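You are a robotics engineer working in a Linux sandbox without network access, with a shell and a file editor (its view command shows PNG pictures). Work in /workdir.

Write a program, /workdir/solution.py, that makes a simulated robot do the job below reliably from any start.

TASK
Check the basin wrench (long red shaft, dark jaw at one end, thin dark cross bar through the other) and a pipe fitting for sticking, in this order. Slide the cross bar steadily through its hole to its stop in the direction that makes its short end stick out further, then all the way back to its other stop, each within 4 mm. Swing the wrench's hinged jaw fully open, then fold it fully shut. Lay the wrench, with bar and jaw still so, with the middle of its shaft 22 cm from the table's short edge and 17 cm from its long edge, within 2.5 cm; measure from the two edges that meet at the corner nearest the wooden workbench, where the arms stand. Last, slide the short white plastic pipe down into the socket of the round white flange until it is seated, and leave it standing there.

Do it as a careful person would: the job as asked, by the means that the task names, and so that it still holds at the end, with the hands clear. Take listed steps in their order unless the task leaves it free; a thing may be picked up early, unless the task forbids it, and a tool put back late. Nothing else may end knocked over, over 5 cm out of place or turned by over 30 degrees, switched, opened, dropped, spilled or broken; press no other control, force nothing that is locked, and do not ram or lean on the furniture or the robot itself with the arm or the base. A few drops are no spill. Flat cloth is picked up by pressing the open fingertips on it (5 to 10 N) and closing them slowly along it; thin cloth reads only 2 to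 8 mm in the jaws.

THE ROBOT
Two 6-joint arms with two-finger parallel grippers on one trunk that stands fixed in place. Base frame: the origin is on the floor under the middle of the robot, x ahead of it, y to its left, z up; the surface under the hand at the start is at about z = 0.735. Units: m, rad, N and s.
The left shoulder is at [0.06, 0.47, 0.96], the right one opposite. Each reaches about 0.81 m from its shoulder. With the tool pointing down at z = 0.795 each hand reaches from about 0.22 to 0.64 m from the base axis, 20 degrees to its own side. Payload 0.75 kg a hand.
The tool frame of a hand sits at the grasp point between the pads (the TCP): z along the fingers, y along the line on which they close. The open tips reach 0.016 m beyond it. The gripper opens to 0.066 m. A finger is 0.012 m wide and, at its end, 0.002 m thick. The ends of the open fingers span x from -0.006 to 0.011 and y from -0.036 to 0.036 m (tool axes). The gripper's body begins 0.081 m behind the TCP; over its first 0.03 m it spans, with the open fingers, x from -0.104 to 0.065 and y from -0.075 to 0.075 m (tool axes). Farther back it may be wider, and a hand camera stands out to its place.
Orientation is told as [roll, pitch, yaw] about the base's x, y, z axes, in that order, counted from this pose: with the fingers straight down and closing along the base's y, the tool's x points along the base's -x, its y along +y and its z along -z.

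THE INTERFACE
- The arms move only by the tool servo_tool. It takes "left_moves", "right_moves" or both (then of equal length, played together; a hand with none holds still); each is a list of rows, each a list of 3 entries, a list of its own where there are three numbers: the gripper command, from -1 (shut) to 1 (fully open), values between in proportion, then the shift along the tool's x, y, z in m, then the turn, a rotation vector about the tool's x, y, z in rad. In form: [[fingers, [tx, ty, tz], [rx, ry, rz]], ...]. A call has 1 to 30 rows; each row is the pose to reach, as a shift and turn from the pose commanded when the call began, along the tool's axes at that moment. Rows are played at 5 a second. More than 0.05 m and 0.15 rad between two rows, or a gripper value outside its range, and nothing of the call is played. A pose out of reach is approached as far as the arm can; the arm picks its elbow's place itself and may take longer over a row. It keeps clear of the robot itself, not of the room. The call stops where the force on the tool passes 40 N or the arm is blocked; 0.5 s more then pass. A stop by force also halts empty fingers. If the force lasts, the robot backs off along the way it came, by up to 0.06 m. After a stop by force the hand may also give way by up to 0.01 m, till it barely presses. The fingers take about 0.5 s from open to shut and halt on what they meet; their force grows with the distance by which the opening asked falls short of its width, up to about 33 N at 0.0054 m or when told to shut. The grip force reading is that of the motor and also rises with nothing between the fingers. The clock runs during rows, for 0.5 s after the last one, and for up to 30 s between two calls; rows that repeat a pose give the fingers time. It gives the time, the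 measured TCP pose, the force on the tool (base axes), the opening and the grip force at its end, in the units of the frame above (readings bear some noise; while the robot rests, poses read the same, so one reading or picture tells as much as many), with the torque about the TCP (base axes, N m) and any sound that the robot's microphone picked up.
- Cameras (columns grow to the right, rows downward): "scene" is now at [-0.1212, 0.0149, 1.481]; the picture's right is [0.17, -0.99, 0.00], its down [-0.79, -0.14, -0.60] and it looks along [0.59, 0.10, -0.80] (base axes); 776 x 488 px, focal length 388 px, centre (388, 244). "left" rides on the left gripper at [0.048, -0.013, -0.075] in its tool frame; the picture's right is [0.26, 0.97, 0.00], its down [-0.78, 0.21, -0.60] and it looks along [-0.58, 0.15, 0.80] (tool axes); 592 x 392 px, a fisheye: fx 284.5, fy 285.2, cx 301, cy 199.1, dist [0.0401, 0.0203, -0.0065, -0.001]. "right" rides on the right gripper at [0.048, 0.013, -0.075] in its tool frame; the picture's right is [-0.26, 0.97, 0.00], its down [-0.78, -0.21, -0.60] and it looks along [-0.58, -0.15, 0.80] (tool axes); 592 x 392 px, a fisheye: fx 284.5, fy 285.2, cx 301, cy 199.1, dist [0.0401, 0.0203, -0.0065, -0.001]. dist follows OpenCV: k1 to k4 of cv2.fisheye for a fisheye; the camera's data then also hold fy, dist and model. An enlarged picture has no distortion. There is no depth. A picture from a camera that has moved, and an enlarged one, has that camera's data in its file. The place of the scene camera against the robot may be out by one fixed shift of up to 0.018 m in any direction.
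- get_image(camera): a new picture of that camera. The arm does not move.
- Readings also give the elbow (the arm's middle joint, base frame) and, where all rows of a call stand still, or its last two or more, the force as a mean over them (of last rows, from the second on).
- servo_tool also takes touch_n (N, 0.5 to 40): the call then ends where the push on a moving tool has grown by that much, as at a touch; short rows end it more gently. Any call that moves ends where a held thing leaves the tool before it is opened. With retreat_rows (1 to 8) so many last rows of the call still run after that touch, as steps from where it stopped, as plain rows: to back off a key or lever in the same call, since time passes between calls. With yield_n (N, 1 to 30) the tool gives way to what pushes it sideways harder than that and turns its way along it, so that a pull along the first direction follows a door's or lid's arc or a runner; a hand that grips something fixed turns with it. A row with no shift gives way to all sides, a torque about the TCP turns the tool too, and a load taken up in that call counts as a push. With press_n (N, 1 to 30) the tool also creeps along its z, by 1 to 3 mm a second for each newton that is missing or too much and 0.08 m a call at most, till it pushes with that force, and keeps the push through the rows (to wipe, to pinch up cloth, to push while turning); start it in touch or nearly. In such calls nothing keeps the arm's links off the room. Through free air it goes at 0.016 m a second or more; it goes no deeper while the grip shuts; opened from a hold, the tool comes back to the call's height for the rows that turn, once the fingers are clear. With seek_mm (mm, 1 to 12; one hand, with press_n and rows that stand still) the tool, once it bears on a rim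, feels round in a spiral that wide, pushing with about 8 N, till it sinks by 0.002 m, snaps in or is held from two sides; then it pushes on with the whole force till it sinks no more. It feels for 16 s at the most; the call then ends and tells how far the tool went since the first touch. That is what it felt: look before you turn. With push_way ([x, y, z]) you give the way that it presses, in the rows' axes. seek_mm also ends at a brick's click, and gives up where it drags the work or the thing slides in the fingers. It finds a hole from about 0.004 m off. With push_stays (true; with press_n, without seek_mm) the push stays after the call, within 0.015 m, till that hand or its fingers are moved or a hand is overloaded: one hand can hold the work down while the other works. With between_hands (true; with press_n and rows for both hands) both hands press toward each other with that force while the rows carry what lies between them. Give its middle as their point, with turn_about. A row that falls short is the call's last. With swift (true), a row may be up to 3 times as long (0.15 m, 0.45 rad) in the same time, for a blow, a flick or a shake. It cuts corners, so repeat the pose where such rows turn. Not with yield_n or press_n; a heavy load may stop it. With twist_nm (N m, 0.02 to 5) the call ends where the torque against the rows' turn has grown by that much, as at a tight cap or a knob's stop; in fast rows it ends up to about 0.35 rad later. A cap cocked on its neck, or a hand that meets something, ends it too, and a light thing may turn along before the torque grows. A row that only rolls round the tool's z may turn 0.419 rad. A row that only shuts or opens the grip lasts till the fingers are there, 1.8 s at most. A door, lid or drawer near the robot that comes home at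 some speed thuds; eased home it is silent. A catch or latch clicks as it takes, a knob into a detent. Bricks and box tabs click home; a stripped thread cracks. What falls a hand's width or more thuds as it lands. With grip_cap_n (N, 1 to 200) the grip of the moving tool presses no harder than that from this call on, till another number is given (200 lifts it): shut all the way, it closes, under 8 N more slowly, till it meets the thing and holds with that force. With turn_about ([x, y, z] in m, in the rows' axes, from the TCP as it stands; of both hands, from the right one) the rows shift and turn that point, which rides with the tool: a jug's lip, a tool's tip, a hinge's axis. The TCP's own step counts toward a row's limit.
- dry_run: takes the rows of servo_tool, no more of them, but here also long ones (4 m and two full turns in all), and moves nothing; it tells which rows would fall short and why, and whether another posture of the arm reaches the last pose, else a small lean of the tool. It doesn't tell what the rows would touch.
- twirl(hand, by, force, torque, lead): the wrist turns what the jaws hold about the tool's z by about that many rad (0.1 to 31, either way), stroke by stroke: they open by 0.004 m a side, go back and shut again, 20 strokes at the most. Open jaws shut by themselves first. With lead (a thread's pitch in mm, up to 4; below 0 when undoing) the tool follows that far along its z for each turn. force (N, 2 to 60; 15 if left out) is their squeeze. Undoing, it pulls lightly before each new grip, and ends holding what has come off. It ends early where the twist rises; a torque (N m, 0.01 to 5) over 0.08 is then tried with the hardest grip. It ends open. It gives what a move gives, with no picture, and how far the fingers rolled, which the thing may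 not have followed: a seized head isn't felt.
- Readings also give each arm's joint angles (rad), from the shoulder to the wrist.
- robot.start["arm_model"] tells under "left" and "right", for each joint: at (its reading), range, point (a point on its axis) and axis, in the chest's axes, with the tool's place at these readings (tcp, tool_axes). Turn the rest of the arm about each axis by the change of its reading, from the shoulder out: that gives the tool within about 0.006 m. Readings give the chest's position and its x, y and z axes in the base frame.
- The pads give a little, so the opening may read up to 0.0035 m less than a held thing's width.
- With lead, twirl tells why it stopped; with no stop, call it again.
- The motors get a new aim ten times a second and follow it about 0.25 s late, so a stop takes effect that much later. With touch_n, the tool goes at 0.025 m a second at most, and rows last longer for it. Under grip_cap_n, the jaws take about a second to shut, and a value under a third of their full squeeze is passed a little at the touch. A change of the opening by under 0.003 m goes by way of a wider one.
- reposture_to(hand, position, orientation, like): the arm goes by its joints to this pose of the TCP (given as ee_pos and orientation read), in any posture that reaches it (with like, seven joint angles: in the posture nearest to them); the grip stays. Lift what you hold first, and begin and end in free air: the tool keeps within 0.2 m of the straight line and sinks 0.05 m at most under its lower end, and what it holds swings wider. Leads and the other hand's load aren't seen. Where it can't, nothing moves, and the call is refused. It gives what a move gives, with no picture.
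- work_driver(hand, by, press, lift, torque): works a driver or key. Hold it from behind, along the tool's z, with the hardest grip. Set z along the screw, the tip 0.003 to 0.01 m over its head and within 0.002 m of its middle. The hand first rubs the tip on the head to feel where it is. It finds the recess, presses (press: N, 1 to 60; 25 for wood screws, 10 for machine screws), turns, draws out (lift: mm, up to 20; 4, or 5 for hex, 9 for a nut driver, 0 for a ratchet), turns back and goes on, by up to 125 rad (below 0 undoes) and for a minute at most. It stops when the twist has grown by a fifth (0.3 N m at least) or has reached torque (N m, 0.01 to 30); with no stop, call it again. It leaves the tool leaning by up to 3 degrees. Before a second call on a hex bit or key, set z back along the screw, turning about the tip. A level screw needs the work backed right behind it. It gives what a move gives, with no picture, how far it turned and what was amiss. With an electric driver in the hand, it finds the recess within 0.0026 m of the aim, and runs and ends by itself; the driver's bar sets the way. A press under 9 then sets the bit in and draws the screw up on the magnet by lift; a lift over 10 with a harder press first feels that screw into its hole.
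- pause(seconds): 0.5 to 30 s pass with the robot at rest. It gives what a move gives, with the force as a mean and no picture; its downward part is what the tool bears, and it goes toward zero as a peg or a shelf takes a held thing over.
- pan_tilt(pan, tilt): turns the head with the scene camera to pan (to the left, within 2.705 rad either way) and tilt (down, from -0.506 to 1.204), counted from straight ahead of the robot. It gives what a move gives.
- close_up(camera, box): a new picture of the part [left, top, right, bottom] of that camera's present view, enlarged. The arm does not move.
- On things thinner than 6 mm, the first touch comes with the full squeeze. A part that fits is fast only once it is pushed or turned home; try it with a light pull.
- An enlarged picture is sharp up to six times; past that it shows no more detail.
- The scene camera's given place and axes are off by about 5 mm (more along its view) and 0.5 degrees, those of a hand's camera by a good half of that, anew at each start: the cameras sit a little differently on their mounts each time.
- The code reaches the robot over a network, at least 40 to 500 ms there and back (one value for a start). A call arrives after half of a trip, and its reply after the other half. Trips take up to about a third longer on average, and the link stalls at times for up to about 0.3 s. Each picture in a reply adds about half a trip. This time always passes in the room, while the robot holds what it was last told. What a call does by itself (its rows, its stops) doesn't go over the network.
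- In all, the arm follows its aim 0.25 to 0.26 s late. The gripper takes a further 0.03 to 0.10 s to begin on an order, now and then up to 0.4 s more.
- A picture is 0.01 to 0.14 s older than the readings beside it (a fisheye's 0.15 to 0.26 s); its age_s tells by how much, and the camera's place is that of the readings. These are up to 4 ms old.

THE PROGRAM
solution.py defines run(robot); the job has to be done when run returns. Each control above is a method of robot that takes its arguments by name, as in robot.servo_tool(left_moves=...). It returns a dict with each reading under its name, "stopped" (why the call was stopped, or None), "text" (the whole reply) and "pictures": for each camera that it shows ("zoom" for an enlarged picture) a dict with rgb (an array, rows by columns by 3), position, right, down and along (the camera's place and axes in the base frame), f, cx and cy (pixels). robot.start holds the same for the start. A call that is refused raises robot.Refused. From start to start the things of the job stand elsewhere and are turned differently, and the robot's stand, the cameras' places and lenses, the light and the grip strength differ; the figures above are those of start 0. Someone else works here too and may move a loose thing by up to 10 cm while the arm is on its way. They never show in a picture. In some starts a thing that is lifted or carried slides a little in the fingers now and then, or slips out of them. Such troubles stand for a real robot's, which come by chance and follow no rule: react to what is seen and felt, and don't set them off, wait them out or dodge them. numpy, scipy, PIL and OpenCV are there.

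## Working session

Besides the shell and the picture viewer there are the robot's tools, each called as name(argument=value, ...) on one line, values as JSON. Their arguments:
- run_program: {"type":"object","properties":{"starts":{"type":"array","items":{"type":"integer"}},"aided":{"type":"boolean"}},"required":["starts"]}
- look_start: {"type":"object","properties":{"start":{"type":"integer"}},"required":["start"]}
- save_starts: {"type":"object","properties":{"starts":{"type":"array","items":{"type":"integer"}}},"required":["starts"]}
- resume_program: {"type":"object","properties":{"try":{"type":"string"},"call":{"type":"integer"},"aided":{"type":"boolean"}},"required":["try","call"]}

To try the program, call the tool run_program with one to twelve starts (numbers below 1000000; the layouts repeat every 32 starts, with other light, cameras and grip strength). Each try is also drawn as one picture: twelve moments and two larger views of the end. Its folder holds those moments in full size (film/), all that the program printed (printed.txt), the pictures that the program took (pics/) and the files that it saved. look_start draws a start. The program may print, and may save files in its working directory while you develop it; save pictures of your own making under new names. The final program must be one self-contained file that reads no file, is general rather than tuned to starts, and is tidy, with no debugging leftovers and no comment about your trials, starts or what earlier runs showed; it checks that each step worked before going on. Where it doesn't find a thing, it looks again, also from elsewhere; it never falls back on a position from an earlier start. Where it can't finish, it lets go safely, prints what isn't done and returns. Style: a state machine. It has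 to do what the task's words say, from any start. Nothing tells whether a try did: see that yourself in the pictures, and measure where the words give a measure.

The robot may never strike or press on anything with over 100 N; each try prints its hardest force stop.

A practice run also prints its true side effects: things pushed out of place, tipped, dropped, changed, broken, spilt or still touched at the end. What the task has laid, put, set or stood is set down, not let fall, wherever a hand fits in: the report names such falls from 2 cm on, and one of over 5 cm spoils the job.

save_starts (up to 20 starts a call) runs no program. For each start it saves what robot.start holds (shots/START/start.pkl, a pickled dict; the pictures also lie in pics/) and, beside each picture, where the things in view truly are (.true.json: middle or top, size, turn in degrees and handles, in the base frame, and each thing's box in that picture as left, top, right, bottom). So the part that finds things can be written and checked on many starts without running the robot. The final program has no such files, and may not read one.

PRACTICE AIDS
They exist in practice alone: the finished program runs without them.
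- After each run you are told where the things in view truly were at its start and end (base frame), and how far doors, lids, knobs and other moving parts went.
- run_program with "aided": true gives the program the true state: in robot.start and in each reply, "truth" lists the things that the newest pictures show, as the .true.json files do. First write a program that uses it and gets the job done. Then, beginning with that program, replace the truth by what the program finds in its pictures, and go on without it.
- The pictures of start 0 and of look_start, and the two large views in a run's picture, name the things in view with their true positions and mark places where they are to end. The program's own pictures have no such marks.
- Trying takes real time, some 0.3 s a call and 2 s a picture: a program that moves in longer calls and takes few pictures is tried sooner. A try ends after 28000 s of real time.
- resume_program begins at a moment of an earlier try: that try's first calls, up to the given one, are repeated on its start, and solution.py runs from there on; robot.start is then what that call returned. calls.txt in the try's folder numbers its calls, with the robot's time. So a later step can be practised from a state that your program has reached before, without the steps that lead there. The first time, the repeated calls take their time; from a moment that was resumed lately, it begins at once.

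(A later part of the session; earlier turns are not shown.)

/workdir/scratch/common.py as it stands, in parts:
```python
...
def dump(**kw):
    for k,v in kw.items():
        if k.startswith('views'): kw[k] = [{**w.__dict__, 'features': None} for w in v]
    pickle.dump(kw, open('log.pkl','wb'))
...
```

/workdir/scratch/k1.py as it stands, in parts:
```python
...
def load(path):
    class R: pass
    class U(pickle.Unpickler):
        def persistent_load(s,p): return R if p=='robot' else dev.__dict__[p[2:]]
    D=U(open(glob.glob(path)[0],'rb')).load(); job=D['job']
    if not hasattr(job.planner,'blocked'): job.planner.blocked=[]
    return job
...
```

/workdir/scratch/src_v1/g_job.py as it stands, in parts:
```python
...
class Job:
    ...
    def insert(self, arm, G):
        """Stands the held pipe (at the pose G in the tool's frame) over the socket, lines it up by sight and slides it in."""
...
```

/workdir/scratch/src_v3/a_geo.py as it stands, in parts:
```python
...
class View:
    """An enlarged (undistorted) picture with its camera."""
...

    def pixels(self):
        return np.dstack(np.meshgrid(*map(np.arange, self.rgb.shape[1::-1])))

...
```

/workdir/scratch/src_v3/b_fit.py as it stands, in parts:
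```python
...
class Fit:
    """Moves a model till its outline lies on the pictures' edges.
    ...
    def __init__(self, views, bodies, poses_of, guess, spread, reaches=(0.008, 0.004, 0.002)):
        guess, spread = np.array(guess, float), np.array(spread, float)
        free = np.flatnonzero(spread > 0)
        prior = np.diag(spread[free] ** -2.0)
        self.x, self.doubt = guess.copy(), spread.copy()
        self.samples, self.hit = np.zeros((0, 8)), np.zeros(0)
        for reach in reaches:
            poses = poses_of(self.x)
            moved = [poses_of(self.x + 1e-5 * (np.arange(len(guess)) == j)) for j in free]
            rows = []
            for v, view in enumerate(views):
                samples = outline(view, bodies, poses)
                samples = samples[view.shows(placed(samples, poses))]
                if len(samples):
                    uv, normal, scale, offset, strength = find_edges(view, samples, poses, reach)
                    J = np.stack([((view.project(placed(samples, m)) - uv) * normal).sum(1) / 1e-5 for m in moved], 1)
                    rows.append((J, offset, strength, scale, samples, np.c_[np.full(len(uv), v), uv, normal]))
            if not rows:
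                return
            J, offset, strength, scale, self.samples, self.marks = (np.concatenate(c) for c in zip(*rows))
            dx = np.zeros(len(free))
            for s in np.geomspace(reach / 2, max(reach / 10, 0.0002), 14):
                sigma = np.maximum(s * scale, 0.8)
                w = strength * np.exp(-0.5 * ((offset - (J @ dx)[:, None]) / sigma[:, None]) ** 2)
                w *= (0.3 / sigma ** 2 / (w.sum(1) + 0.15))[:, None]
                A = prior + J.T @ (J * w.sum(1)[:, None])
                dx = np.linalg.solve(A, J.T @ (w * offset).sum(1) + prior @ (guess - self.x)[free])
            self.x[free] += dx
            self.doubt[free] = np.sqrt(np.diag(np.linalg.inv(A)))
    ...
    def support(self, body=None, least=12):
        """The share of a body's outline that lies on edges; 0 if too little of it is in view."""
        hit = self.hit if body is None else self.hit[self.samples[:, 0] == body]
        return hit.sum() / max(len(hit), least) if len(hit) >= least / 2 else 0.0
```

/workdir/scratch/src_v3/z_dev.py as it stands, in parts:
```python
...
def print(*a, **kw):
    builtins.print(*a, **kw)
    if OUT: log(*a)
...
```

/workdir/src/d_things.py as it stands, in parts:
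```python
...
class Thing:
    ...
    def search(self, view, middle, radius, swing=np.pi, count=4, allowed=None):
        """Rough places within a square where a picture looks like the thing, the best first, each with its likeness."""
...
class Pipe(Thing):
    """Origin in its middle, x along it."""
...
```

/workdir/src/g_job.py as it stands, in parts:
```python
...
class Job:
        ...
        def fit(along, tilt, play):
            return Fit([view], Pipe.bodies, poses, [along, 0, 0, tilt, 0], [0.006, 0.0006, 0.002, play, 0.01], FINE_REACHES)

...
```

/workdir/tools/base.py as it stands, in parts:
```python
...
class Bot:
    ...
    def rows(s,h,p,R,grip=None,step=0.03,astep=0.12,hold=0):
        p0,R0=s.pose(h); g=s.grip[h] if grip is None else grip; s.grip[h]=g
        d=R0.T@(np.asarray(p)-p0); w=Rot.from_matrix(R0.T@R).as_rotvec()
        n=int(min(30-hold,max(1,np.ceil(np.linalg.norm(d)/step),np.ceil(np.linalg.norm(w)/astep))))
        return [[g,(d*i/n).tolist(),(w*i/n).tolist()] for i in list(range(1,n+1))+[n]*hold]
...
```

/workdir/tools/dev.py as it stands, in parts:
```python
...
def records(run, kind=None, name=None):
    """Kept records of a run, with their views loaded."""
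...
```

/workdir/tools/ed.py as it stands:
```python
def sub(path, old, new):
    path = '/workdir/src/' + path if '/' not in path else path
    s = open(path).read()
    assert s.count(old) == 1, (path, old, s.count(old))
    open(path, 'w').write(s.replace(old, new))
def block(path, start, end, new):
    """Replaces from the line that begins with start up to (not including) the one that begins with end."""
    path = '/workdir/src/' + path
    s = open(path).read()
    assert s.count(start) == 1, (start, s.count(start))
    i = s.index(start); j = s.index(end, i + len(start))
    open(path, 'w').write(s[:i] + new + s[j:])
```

View /workdir/scratch/o.png

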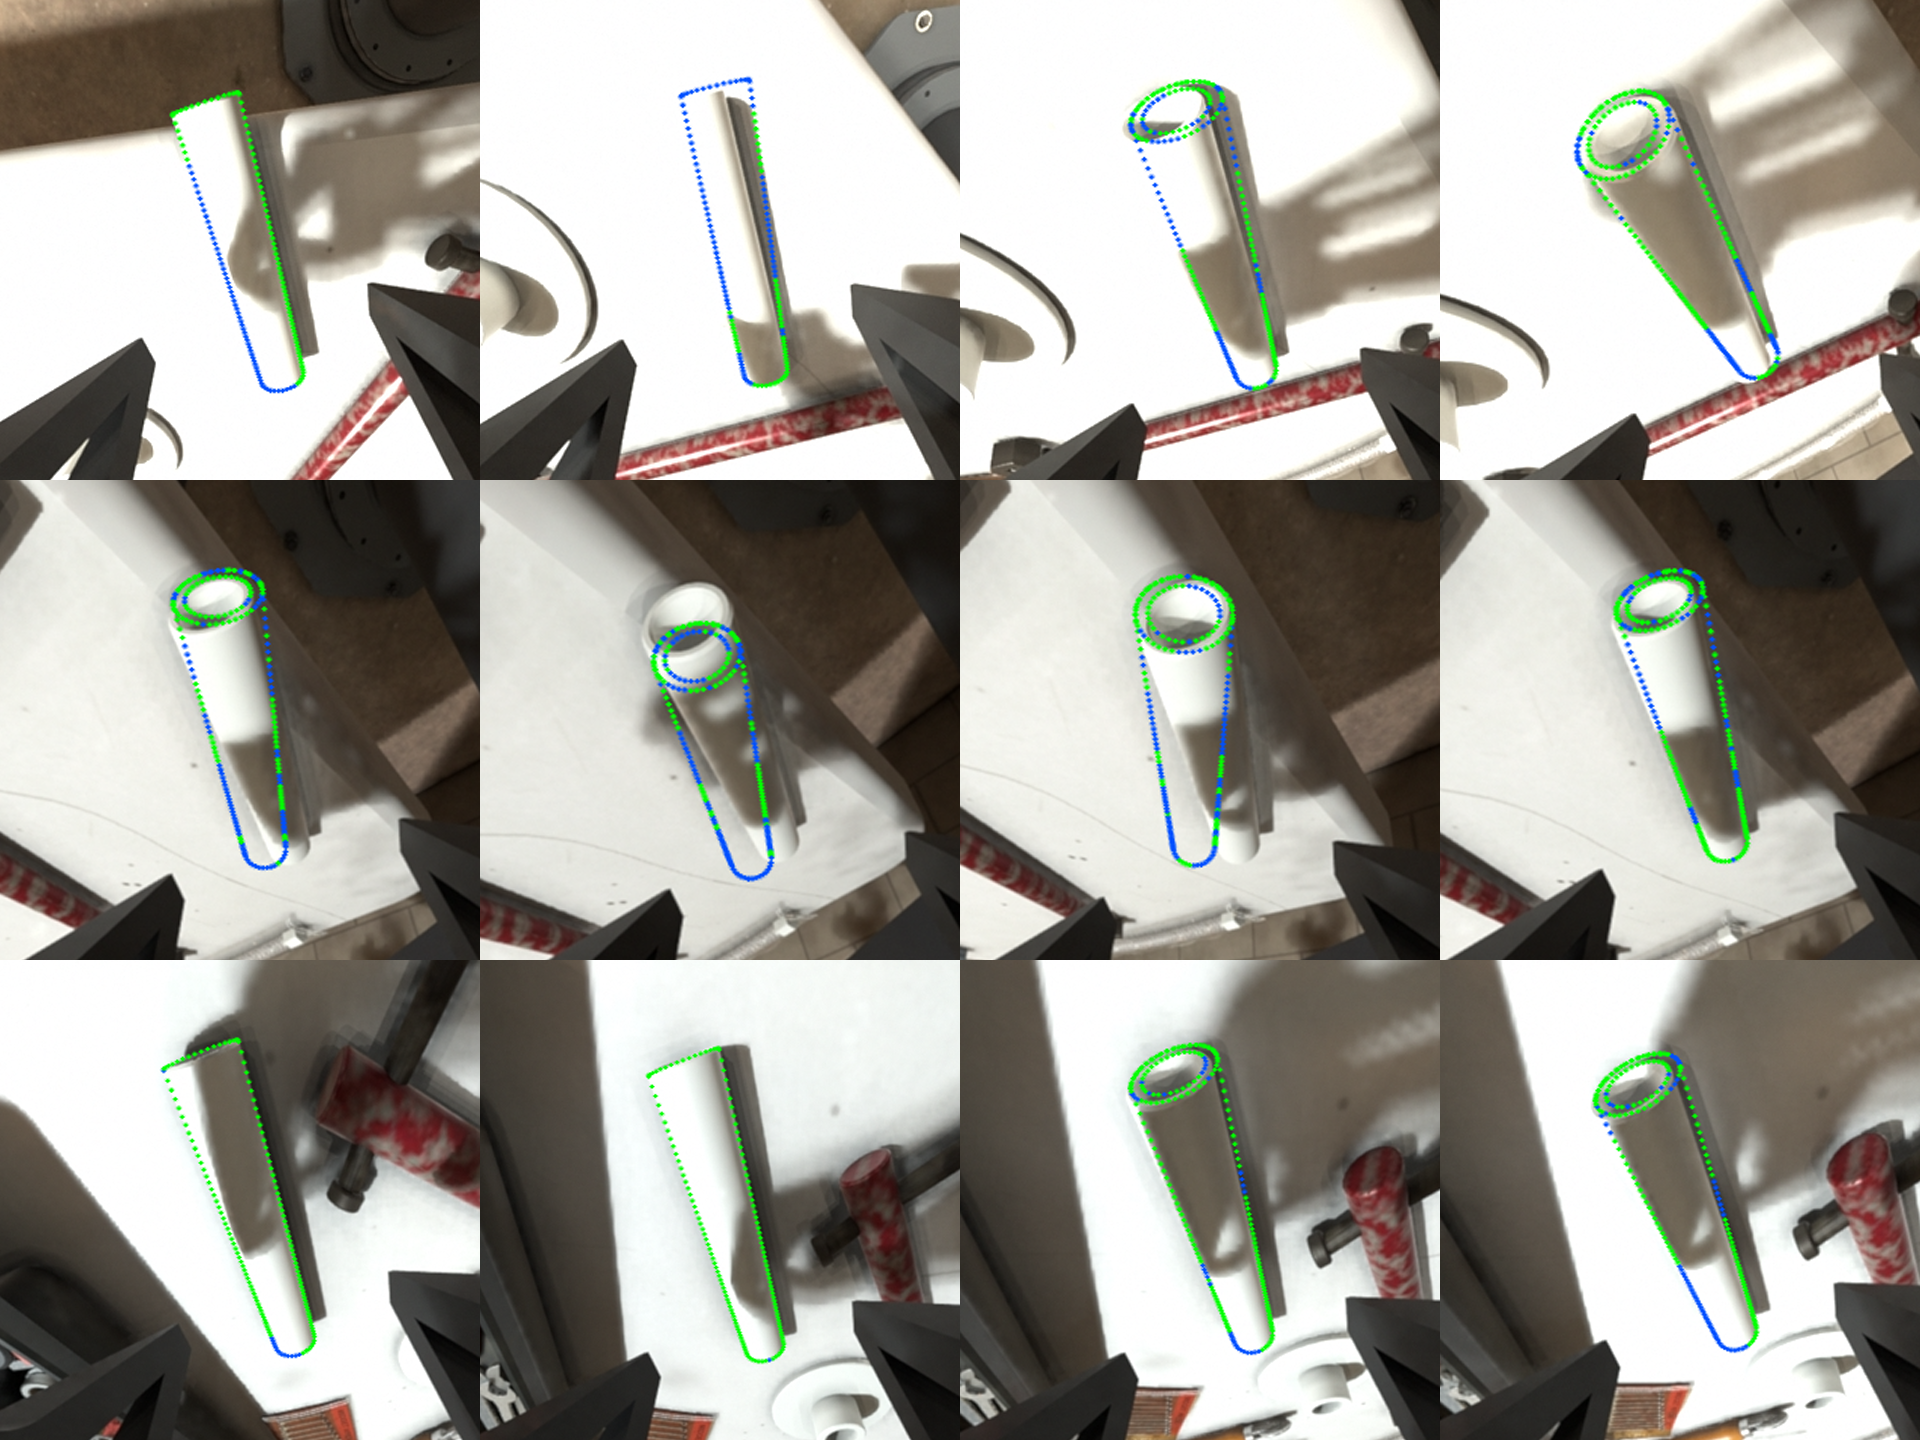

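```bash
cd /workdir; python3 - <<'E'
import sys; sys.path.insert(0,'tools')
from ed import sub, block
sub('b_fit.py','''        self.samples, self.hit = np.zeros((0, 8)), np.zeros(0)
''','''        self.samples, self.hit, self.glare = np.zeros((0, 8)), np.zeros(0), np.zeros(0)
''')
sub('b_fit.py','''                    rows.append((J, offset, strength, scale, samples, np.c_[np.full(len(uv), v), uv, normal]))
''','''                    rows.append((J, offset, strength, scale, samples, view.glare(uv)))
                    marks.append(np.c_[np.full(len(uv), v), uv, normal])  # dev
''')
sub('b_fit.py','''            rows = []
''','''            rows = []
            marks = []  # dev
''')
sub('b_fit.py','''            J, offset, strength, scale, self.samples, self.marks = (np.concatenate(c) for c in zip(*rows))
''','''            J, offset, strength, scale, self.samples, self.glare = (np.concatenate(c) for c in zip(*rows))
            self.marks = np.concatenate(marks)  # dev
''')
sub('b_fit.py','''        """The share of a body's outline that lies on edges; 0 if too little of it is in view."""
        hit = self.hit if body is None else self.hit[self.samples[:, 0] == body]
        return hit.sum() / max(len(hit), least) if len(hit) >= least / 2 else 0.0
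''','''        """The share of a body's outline that lies on edges; 0 if too little of it is in view. What is lost in glare counts for little."""
        mine = np.ones(len(self.hit), bool) if body is None else self.samples[:, 0] == body
        count = (1 - 0.75 * self.glare * (1 - self.hit))[mine].sum()
        return self.hit[mine].sum() / max(count, least) if mine.sum() >= least / 2 else 0.0
''')
sub('a_geo.py','''    def pixels(self):''','''    def glare(self, uv):
        """Whether the picture is burnt out at these pixels."""
        c, r = np.round(uv).astype(int).T
        return np.mean([self.rgb[r + i, c + j].min(-1) for i in (-2, 0, 2) for j in (-2, 0, 2)], 0) > 250

    def pixels(self):''')
E
cat > scratch/p5.py <<'E'
# caches hand-camera sightings of pipe and flange, and the insertion views
import sys; sys.path.insert(0,'tools')
import dev
from dev import *
out=[]
for run in sorted(glob.glob('runs/03[0-9]*')):
    run=os.path.basename(run)
    for r in records(run):
        if r['kind'] in('track','insert') and r.get('name')!='basin wrench' and len(r['views'])==1 and r['views'][0].joints is not None:
            v=r['views'][0]; v.rgb=None; v.blind=None if v.blind is None else np.packbits(v.blind); r['views']=[v.__dict__]; out.append(r)
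pickle.dump(out,open('scratch/hand.pkl','wb')); print(collections.Counter((r['kind'],r.get('name')) for r in out))
E
python3 scratch/p5.py
cat > scratch/hs.py <<'E'
import sys; sys.path.insert(0,'tools')
import dev
from dev import *
dev.__dict__['log']=lambda *a:None
def hand(kind,name=None):
    for r in pickle.load(open('scratch/hand.pkl','rb')):
        if r['kind']==kind and (name is None or r['name']==name):
            v=View.__new__(View); v.__dict__.update(r['views'][0]); v.rgb=cv2.imread(v.path)[...,::-1].copy()
            if v.blind is not None: v.blind=np.unpackbits(v.blind)[:v.rgb[...,0].size].reshape(v.rgb.shape[:2])>0
            yield r,v
E
cat > scratch/p6.py <<'E'
import sys; sys.path.insert(0,'scratch')
from hs import *
for r,v in hand('track','white pipe'):
    th=Pipe(); th.x=r['x'].copy()
    found=[(l,th.fit([v],x)) for l,x in th.search(v,th.x,0.025,0.25)+th.search(v,th.x,0.005,0.03,count=1)]
    direct=[Fit([v],th.bodies,th.poses,th.x,th.spread,rr) for rr in (th.reaches,th.reaches[1:])]
    d=lambda f:'%.2f(%d,%d,%d)'%(f.support(),*((f.x-th.x)[[0,1,3]]*1000).round())
    print(r['run'][1:3],r['run'][9:],' '.join('%.2f*'%l+d(f) for l,f in found),'|',*map(d,direct),flush=True)
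E
python3 scratch/p6.py
```

```text
Counter({('insert', None): 181, ('track', 'white pipe'): 41, ('track', 'flange'): 18})
30 1 0.27*0.51(3,-16,49) 0.26*0.56(3,-9,46) 0.26*0.50(3,-23,55) 0.25*0.56(3,-9,46) 0.24*0.85(1,1,2) | 0.85(1,1,2) 0.85(1,1,2)
30 18 0.35*0.38(7,7,158) 0.33*0.49(-3,6,104) 0.33*0.36(10,6,101) 0.33*0.36(-15,9,256) 0.29*0.89(2,1,5) | 0.89(2,1,5) 0.89(2,1,5)
30 22 0.25*0.69(1,4,-13) 0.23*0.83(-2,1,-11) 0.22*0.46(-17,11,-29) 0.22*0.71(5,9,-3) 0.24*0.84(-2,1,-11) | 0.84(-2,1,-11) 0.83(-2,1,-11)
31 2 0.30*0.58(-2,2,-63) 0.29*0.38(5,6,-103) 0.29*0.52(-4,2,-66) 0.28*0.20(10,14,99) 0.26*0.93(0,1,-2) | 0.93(0,1,-2) 0.93(0,1,-2)
31 28 0.19*0.91(1,3,5) 0.16*0.39(9,4,-221) 0.15*0.61(6,-2,6) 0.13*0.42(9,0,-135) 0.19*0.91(1,3,5) | 0.97(0,4,5) 0.91(1,3,5)
31 28 0.20*0.96(0,3,5) 0.19*0.91(1,2,5) 0.16*0.33(8,2,-204) 0.15*0.91(1,2,5) 0.20*0.96(0,3,5) | 0.96(0,3,5) 0.91(1,2,5)
31 5 0.46*0.93(-1,1,26) 0.43*0.93(-1,1,26) 0.41*0.90(2,1,26) 0.41*0.82(-5,1,27) 0.46*0.93(-1,1,26) | 0.93(-1,1,26) 0.92(-1,1,26)
31 5 0.47*0.88(3,2,-1) 0.45*0.51(2,4,-120) 0.45*0.48(-1,3,-136) 0.42*0.60(-2,9,2) 0.39*0.88(1,1,-1) | 0.88(1,1,-1) 0.88(1,1,-1)
31 5 0.35*0.49(-1,11,-203) 0.34*0.86(1,2,1) 0.34*0.50(-1,11,-197) 0.29*0.66(-6,0,1) 0.27*0.86(1,2,1) | 0.86(1,2,1) 0.86(1,2,1)
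31 7 0.27*0.61(3,8,-24) 0.26*0.61(0,20,-1) 0.25*0.70(0,5,-4) 0.24*0.69(0,8,-3) 0.22*0.88(-2,2,-27) | 0.88(-2,2,-27) 0.83(-1,1,-2)
32 10 0.21*0.55(7,7,-115) 0.19*0.53(11,11,-246) 0.19*0.84(3,1,10) 0.18*0.49(13,14,-302) 0.18*0.89(2,2,8) | 0.89(2,2,8) 0.89(2,2,8)
32 13 0.38*0.51(-11,-5,128) 0.37*0.52(-10,-5,130) 0.35*0.49(3,12,155) 0.35*0.48(-13,1,-10) 0.35*0.91(-2,-1,0) | 0.91(-2,-1,0) 0.91(-2,-1,0)
32 16 0.37*0.54(-4,6,1) 0.35*0.44(-10,14,-4) 0.34*0.35(-4,12,108) 0.30*0.32(-15,1,162) 0.28*0.87(3,1,-1) | 0.87(3,1,-1) 0.86(3,1,-1)
32 24 0.34*0.68(12,5,-1) 0.33*0.69(10,4,0) 0.33*0.89(3,-1,-4) 0.29*0.56(18,10,-12) 0.33*0.89(3,-1,-4) | 0.89(3,-1,-4) 0.82(2,-1,-19)
32 31 0.32*0.31(-5,14,216) 0.32*0.77(1,0,5) 0.30*0.78(2,-1,10) 0.30*0.50(6,9,219) 0.30*0.78(2,-1,9) | 0.78(1,0,5) 0.77(1,0,5)
32 37 0.31*0.44(2,-9,207) 0.29*0.70(1,3,72) 0.28*0.73(-6,3,-3) 0.28*0.90(2,2,-3) 0.28*0.90(2,2,-3) | 0.90(2,2,-3) 0.90(2,2,-3)
32 4 0.35*0.82(-1,2,-32) 0.33*0.82(-1,2,-32) 0.31*0.65(1,5,-29) 0.29*0.63(-9,-11,-24) 0.35*0.82(-1,2,-32) | 0.82(-1,2,-32) 0.82(-1,2,-32)
32 8 0.35*0.77(1,5,3) 0.33*0.79(1,5,21) 0.33*0.77(1,5,3) 0.32*0.60(-3,8,21) 0.35*0.77(1,5,3) | 0.79(1,5,21) 0.66(2,2,-10)
32 8 0.33*0.75(0,0,-5) 0.33*0.80(-1,-1,12) 0.33*0.50(-9,7,11) 0.31*0.54(-5,3,13) 0.33*0.75(0,0,-5) | 0.80(-1,-1,12) 0.75(0,0,-5)
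35 11 0.48*0.33(2,6,-222) 0.47*0.56(0,0,13) 0.45*0.28(0,8,-150) 0.43*0.57(2,-3,-60) 0.47*0.56(0,0,13) | 0.59(0,-2,56) 0.56(0,0,13)
35 11 0.53*0.38(0,5,-105) 0.50*0.86(-3,3,11) 0.49*0.36(1,10,-205) 0.49*0.35(-1,12,-185) 0.48*0.86(-3,3,11) | 0.94(2,2,9) 0.90(0,2,10)
35 11 0.39*0.54(1,6,102) 0.38*0.90(0,1,1) 0.37*0.90(0,1,1) 0.36*0.68(7,0,0) 0.38*0.90(0,1,1) | 0.90(0,1,1) 0.90(0,1,1)
35 12 0.29*0.44(-7,0,212) 0.27*0.40(-8,-2,214) 0.26*0.43(-6,3,217) 0.24*0.47(-3,-1,132) 0.21*0.84(1,0,4) | 0.84(1,0,4) 0.84(1,0,4)
35 12 0.35*0.53(-5,-2,-70) 0.30*0.53(-5,-2,-70) 0.29*0.41(-17,2,172) 0.29*0.48(-9,7,7) 0.22*0.72(-3,3,37) | 0.73(-3,0,36) 0.67(-1,-2,6)
35 12 0.25*0.68(0,-2,-24) 0.21*0.48(-9,-5,145) 0.21*0.61(1,-1,-70) 0.20*0.50(-1,-1,-102) 0.20*0.74(0,-2,-19) | 0.73(0,-2,-19) 0.73(0,-2,-19)
35 12 0.31*0.74(-1,-2,51) 0.29*0.46(-6,6,165) 0.27*0.58(-2,3,51) 0.26*0.54(-10,-4,215) 0.23*0.77(0,-1,-10) | 0.78(0,-1,-8) 0.72(0,-1,7)
35 12 0.22*0.47(-5,-1,48) 0.22*0.68(-1,0,21) 0.20*0.52(-5,14,68) 0.20*0.54(-8,-2,175) 0.19*0.68(0,0,-18) | 0.69(0,0,-18) 0.68(0,0,-18)
35 12 0.22*0.63(-1,-2,-39) 0.21*0.79(0,-2,-15) 0.20*0.61(1,-1,-71) 0.20*0.46(-3,4,-78) 0.21*0.79(0,-2,-15) | 0.79(0,-2,-15) 0.79(0,-2,-15)
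35 12 0.31*0.60(-2,-7,-60) 0.31*0.63(0,-19,-72) 0.30*0.47(-12,-7,-250) 0.29*0.91(1,-6,8) 0.25*0.85(1,-1,6) | 0.84(1,-1,6) 0.84(1,-1,6)
35 12 0.36*0.55(-2,-10,-65) 0.35*0.50(-4,-10,-84) 0.34*0.60(-1,-21,-81) 0.32*0.53(-2,-21,-105) 0.31*0.86(0,-2,0) | 0.82(-1,5,-2) 0.86(0,-2,1)
35 13 0.34*0.51(-3,1,132) 0.34*0.50(-5,-1,116) 0.32*0.94(-1,-1,1) 0.31*0.87(-4,-4,1) 0.32*0.94(-1,-1,1) | 0.94(-1,-1,1) 0.94(-1,-1,1)
35 13 0.34*0.86(1,-4,-7) 0.33*0.97(2,0,-7) 0.32*0.82(1,-6,-6) 0.32*0.74(5,-1,-19) 0.34*0.97(2,0,-7) | 0.97(2,0,-7) 0.97(2,0,-7)
35 13 0.32*0.53(-12,3,145) 0.30*0.86(0,0,-18) 0.29*0.44(-12,8,166) 0.27*0.87(0,0,-18) 0.27*0.86(0,0,-18) | 0.86(0,0,-18) 0.87(0,0,-18)
35 13 0.36*0.53(-9,2,207) 0.33*0.53(-9,2,211) 0.31*0.44(-7,9,211) 0.30*0.45(-8,9,183) 0.26*0.79(1,0,23) | 0.75(2,-1,-10) 0.79(1,0,23)
35 13 0.25*0.50(2,11,174) 0.24*0.33(-21,-24,160) 0.23*0.62(-6,1,245) 0.23*0.60(2,5,120) 0.19*0.88(3,0,67) | 0.68(3,-1,-19) 0.68(2,0,15)
35 15 0.24*0.35(11,11,-225) 0.24*0.25(13,8,-153) 0.24*0.50(6,0,-144) 0.22*0.36(4,9,-104) 0.18*0.62(2,0,17) | 0.69(0,-1,-20) 0.66(1,0,-2)
35 15 0.22*0.28(12,30,-73) 0.22*0.41(6,10,-150) 0.22*0.34(12,13,-193) 0.22*0.38(-2,24,199) 0.11*0.74(0,-1,-22) | 0.75(1,-1,1) 0.75(1,-1,1)
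35 15 0.26*0.50(12,2,-216) 0.22*0.48(9,0,-198) 0.21*0.38(10,12,-250) 0.21*0.50(12,2,-216) 0.15*0.72(0,-1,-14) | 0.72(0,-1,-15) 0.71(0,-1,-14)
35 15 0.27*0.43(11,1,-255) 0.24*0.50(11,2,-213) 0.23*0.32(11,11,-232) 0.23*0.24(13,9,-147) 0.18*0.71(0,-1,-24) | 0.71(0,-1,-24) 0.71(0,0,-1)
35 17 0.21*0.34(8,10,-45) 0.21*0.28(4,29,-31) 0.19*0.53(10,2,-224) 0.18*0.40(1,10,65) 0.18*0.85(1,1,-17) | 0.84(1,1,-17) 0.85(1,1,-17)
35 4 0.33*0.91(-3,0,0) 0.31*0.91(-3,0,0) 0.29*0.73(-8,-9,-1) 0.26*0.73(-8,-9,-1) 0.33*0.91(-3,0,0) | 0.91(-3,0,0) 0.75(-2,0,-24)
```

```bash
cd /workdir; ls; wc -l src/*; cat tools/build.sh; cat src/a_geo.py src/b_fit.py
```

```text
__pycache__
pics
runs
scratch
shots
solution.py
src
start0
tools
  182 src/a_geo.py
  139 src/b_fit.py
  332 src/c_arm.py
  299 src/d_things.py
  144 src/e_bench.py
  244 src/f_plan.py
  516 src/g_job.py
   63 src/z_dev.py
 1919 total
#!/bin/bash
# usage: build.sh [extra.py]   |   build.sh final   |   build.sh resume runs/NNN/ck_x.pkl
cd /workdir
if [ "$1" = final ]; then cat src/[a-y]_*.py | grep -v '# dev$' | sed 's/  # final$//' > solution.py
elif [ "$1" = resume ]; then cat src/[a-z]_*.py | grep -v '# final$' > solution.py
cat >> solution.py <<EOT
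def run(robot):
    D = restore(Spy(robot), '/workdir/$2')
    D['job'].run_from(getattr(D['job'], D['name']))
EOT
else cat src/[a-z]_*.py $1 | grep -v '# final$' > solution.py; fi
python3 -m py_compile solution.py
import collections
import copy
import itertools
import time  # dev

import cv2
import numpy as np
from scipy.optimize import least_squares
from scipy.spatial.transform import Rotation

X, Y, Z = np.eye(3)
DOWN = np.diag([-1.0, 1.0, -1.0])
TABLE = 0.735


class Trouble(Exception):
    """A step did not go as it should."""


# ---------------------------------------------------------------- geometry

def first_of(row):
    return row[0]


def norm(v):
    return np.linalg.norm(v, axis=-1)


def unit(v):
    v = np.asarray(v, float)
    return v / (norm(v)[..., None] + 1e-12)


def turn(rotvec):
    return cv2.Rodrigues(np.array(rotvec, float))[0]


def rotvec(R):
    return Rotation.from_matrix(R).as_rotvec()


def nearest_rotation(M):
    u, _, vt = np.linalg.svd(M)
    return u @ vt


def frame(R=np.eye(3), p=(0, 0, 0)):
    T = np.eye(4)
    T[:3, :3], T[:3, 3] = R, p
    return T


def flat_frame(x, y, z, yaw):
    return frame(turn(Z * yaw), (x, y, z))


def yaw_of(T):
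    return np.arctan2(T[1, 0], T[0, 0])


def wrap(angle):
    return (angle + np.pi) % (2 * np.pi) - np.pi


def apply(T, points):
    return np.asarray(points, float) @ T[:3, :3].T + T[:3, 3]


def inv(T):
    return frame(T[:3, :3].T, -T[:3, :3].T @ T[:3, 3])


def shifted(T, d):
    return frame(T[:3, :3], T[:3, 3] + d)


def nudged(T, x):
    """T shifted by x[:3] and turned about its own origin by x[3:], both in the outer axes."""
    return frame(turn(x[3:6]) @ T[:3, :3], T[:3, 3] + x[:3])


def swung(T, point, rotation):
    """T turned about a point."""
    R = turn(rotation)
    return frame(R, point - R @ point) @ T


def gap(A, B):
    """The shift and turn that nudge A to B."""
    return np.r_[B[:3, 3] - A[:3, 3], rotvec(B[:3, :3] @ A[:3, :3].T)]


def between(A, B, step=0.01, angle=0.05):
    """Poses on the straight way from A to B, without A."""
    g = gap(A, B)
    n = int(max(1, np.ceil(norm(g[:3]) / step), np.ceil(norm(g[3:]) / angle)))
    return [nudged(A, g * i / n) for i in range(1, n + 1)]


def ring(centre, axis, radius, n=32):
    a = unit(axis)
    u = unit(np.cross(a, Z if abs(a[2]) < 0.9 else X))
    t = np.linspace(0, 2 * np.pi, n, endpoint=False)[:, None]
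    return np.asarray(centre, float) + radius * (np.cos(t) * u + np.sin(t) * np.cross(a, u))


def rod(a, b, radius, n=32):
    d = np.subtract(b, a)
    return np.vstack([ring(a, d, radius, n), ring(b, d, radius, n)])


def prism(outline, z0, z1):
    return np.array([(x, y, z) for x, y in outline for z in (z0, z1)], float)


def whiteness(rgb):
    """The colour of the lit table: that of a picture's bright parts."""
    colours = rgb[::4, ::4].reshape(-1, 3)
    return np.median(colours[colours.min(1) >= np.percentile(colours.min(1), 92)], 0)


class View:
    """An enlarged (undistorted) picture with its camera."""

    def __init__(self, data):
        self.rgb = data['rgb']
        self.white = whiteness(self.rgb)
        self.f = float(data['f'])
        self.centre = np.array([data['cx'], data['cy']], float)
        axes = np.array([data['right'], data['down'], data['along']], float).T
        self.told = frame(nearest_rotation(axes), data['position'])
        self.pose = self.told
        self.joints = None
        self.blind = None
        self.features = None

    @property
    def eye(self):
        return self.pose[:3, 3]

    def local(self, points):
        return (np.asarray(points, float) - self.eye) @ self.pose[:3, :3]

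    def project(self, points):
        q = self.local(points)
        return q[..., :2] / np.maximum(q[..., 2:], 0.01) * self.f + self.centre

    def local_ray(self, uv):
        m = (np.asarray(uv, float) - self.centre) / self.f
        return unit(np.concatenate([m, np.ones(m.shape[:-1] + (1,))], -1))

    def hit(self, uv, z):
        d = self.local_ray(uv) @ self.pose[:3, :3].T
        return self.eye + d * ((z - self.eye[2]) / d[..., 2])[..., None]

    def shows(self, points):
        uv, size = self.project(points), np.array(self.rgb.shape[1::-1])
        ok = (self.local(points)[..., 2] > 0.03) & ((uv > 3) & (uv < size - 4)).all(-1)
        if self.blind is not None:
            i = np.clip(np.round(uv), 0, size - 1).astype(int)
            ok &= ~self.blind[i[..., 1], i[..., 0]]
        return ok

    def glare(self, uv):
        """Whether the picture is burnt out at these pixels."""
        c, r = np.round(uv).astype(int).T
        return np.mean([self.rgb[r + i, c + j].min(-1) for i in (-2, 0, 2) for j in (-2, 0, 2)], 0) > 250

    def pixels(self):
        return np.dstack(np.meshgrid(*map(np.arange, self.rgb.shape[1::-1])))

    def from_above(self, middle, n, cell, z):
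        """The picture laid on the plane z, n cells each way from the middle (rows run along y), and which cells it shows."""
        s = np.arange(-n, n + 1) * cell
        x, y = np.meshgrid(middle[0] + s, middle[1] + s)
        points = np.dstack([x, y, np.full(x.shape, z)])
        uv = np.clip(self.project(points), -9999, 9999).astype(np.float32)
        smooth = cv2.GaussianBlur(self.rgb, (0, 0), max(0.3, 0.3 * cell * self.f / norm(points[n, n] - self.eye)))
        return cv2.remap(smooth, uv[..., 0], uv[..., 1], cv2.INTER_LINEAR, borderMode=cv2.BORDER_REPLICATE), self.shows(points)


# ---------------------------------------------------------------- fitting models to pictures

RED, DARK, PALE, BRIGHT = range(4)


def edge_features(rgb):
    """Redness, darkness, faint and plain brightness, each in units of a clear edge's slope."""
    L = np.log(cv2.GaussianBlur(rgb.astype(np.float32), (0, 0), 1.0) + 6)
    light = L.mean(2)
    return np.dstack([(L[..., 0] - L[..., 1]) / 0.06, -light / 0.025, light / 0.006, light / 0.05])


def depth_in(hull, points):
    """How far 2D points lie inside a convex polygon (negative outside)."""
    e = unit(np.roll(hull, -1, 0) - hull)
    d = points[:, None] - hull
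    return (e[:, 0] * d[..., 1] - e[:, 1] * d[..., 0]).min(1)


def along_polygon(corners, step):
    sides = np.roll(corners, -1, 0) - corners
    ends = np.r_[0, np.cumsum(norm(sides))]
    s = np.arange(step / 2, ends[-1], step)
    i = np.searchsorted(ends, s, 'right') - 1
    tangents = unit(sides[i])
    return corners[i] + tangents * (s - ends[i])[:, None], tangents


def outline(view, bodies, poses):
    """Edge points as rows of body, point, tangent (in the body's frame) and kind.

    A body is a list of convex parts: corners, kind, spacing of edge points and, for a mere rim, the way it faces.
    Solid parts hide each other; a rim is hidden by later bodies alone."""
    hulls = []
    for b, (parts, T) in enumerate(zip(bodies, poses)):
        for corners, kind, step, *facing in parts:
            world = apply(T, corners)
            if facing and unit(view.eye - world[0]) @ T[:3, :3] @ facing[0] < 0.15:
                continue
            uv = view.project(world)
            i = cv2.convexHull(uv.astype(np.float32), returnPoints=False).ravel()
            if len(i) > 2:
                hulls.append((b, corners[i], uv[i], kind, step, not facing))
    rows = [np.zeros((0, 8))]
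    for n, (b, corners, _, kind, step, solid) in enumerate(hulls):
        points, tangents = along_polygon(corners, step)
        uv = view.project(apply(poses[b], points))
        ok = np.ones(len(uv), bool)
        for m, other in enumerate(hulls):
            if m != n and other[5] and (solid or other[0] > b):
                ok &= depth_in(other[2], uv) < -0.05
        rows.append(np.c_[np.full(len(uv), b), points, tangents, np.full(len(uv), kind)][ok])
    return np.vstack(rows)


def placed(samples, poses, ahead=0.0):
    world = np.empty((len(samples), 3))
    for b, T in enumerate(poses):
        mine = samples[:, 0] == b
        world[mine] = apply(T, samples[mine, 1:4] + ahead * samples[mine, 4:7])
    return world


def find_edges(view, samples, poses, reach):
    """For each edge point: pixel, normal, pixels per metre, and the offsets and strengths of nearby edges."""
    world = placed(samples, poses)
    uv = view.project(world)
    tangent = view.project(placed(samples, poses, 0.001)) - uv
    normal = unit(np.c_[tangent[:, 1], -tangent[:, 0]])
    scale = view.f / view.local(world)[:, 2]
    span = int(np.clip(reach * np.median(scale), 4, 90))
    steps = np.arange(-span - 5, span + 6)
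    kind = samples[:, 7].astype(int)
    if view.features is None:
        view.features = edge_features(view.rgb)
    profile = 0
    for k in np.linspace(-1, 1, 7):
        mid = uv + tangent * k * np.where(kind == RED, 4.0, 0.8)[:, None]
        q = (mid[:, None] + steps[:, None] * normal[:, None]).astype(np.float32)
        strip = cv2.remap(view.features, q[..., 0], q[..., 1], cv2.INTER_LINEAR, borderMode=cv2.BORDER_REPLICATE)
        profile = profile + strip[np.arange(len(uv)), :, kind] / 7
    slope = (profile[:, :-2] - profile[:, 2:]) / 2
    sharp = slope - cv2.filter2D(slope, -1, np.array([[0.5, 0, 0, 0, 0, 0, 0, 0, 0.5]]), borderType=cv2.BORDER_REPLICATE)
    slope = np.where((kind == PALE)[:, None], np.clip(sharp * np.sign(slope), 0, 2 * np.abs(slope)), slope)[:, 3:-3]
    a, b, c = slope[:, :-2], slope[:, 1:-1], slope[:, 2:]
    peak = (b > a) & (b >= c) & (b > 0.3)
    strength = np.where(peak, b * b / (1 + b * b), 0)
    offset = steps[5:-5] + np.where(peak, 0.5 * (a - c) / np.minimum(a - 2 * b + c, -1e-6), 0)
    best = np.argsort(-strength, 1)[:, :6]
    return uv, normal, scale, np.take_along_axis(offset, best, 1), np.take_along_axis(strength, best, 1)


class Fit:
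    """Moves a model till its outline lies on the pictures' edges.

    poses_of(x) gives the bodies' poses; spread tells how far each part of x may be from the guess."""

    def __init__(self, views, bodies, poses_of, guess, spread, reaches=(0.008, 0.004, 0.002)):
        guess, spread = np.array(guess, float), np.array(spread, float)
        free = np.flatnonzero(spread > 0)
        prior = np.diag(spread[free] ** -2.0)
        self.x, self.doubt = guess.copy(), spread.copy()
        self.samples, self.hit, self.glare = np.zeros((0, 8)), np.zeros(0), np.zeros(0)
        for reach in reaches:
            poses = poses_of(self.x)
            moved = [poses_of(self.x + 1e-5 * (np.arange(len(guess)) == j)) for j in free]
            rows = []
            marks = []  # dev
            for v, view in enumerate(views):
                samples = outline(view, bodies, poses)
                samples = samples[view.shows(placed(samples, poses))]
                if len(samples):
                    uv, normal, scale, offset, strength = find_edges(view, samples, poses, reach)
                    J = np.stack([((view.project(placed(samples, m)) - uv) * normal).sum(1) / 1e-5 for m in moved], 1)
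                    rows.append((J, offset, strength, scale, samples, view.glare(uv)))
                    marks.append(np.c_[np.full(len(uv), v), uv, normal])  # dev
            if not rows:
                return
            J, offset, strength, scale, self.samples, self.glare = (np.concatenate(c) for c in zip(*rows))
            self.marks = np.concatenate(marks)  # dev
            dx = np.zeros(len(free))
            for s in np.geomspace(reach / 2, max(reach / 10, 0.0002), 14):
                sigma = np.maximum(s * scale, 0.8)
                w = strength * np.exp(-0.5 * ((offset - (J @ dx)[:, None]) / sigma[:, None]) ** 2)
                w *= (0.3 / sigma ** 2 / (w.sum(1) + 0.15))[:, None]
                A = prior + J.T @ (J * w.sum(1)[:, None])
                dx = np.linalg.solve(A, J.T @ (w * offset).sum(1) + prior @ (guess - self.x)[free])
            self.x[free] += dx
            self.doubt[free] = np.sqrt(np.diag(np.linalg.inv(A)))
            near = np.abs(offset - (J @ dx)[:, None]) < np.maximum(0.0007 * scale, 1.5)[:, None]
            self.hit = (strength * near).max(1)

    def support(self, body=None, least=12):
        """The share of a body's outline that lies on edges; 0 if too little of it is in view. What is lost in glare counts for little."""
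        mine = np.ones(len(self.hit), bool) if body is None else self.samples[:, 0] == body
        count = (1 - 0.75 * self.glare * (1 - self.hit))[mine].sum()
        return self.hit[mine].sum() / max(count, least) if mine.sum() >= least / 2 else 0.0
```

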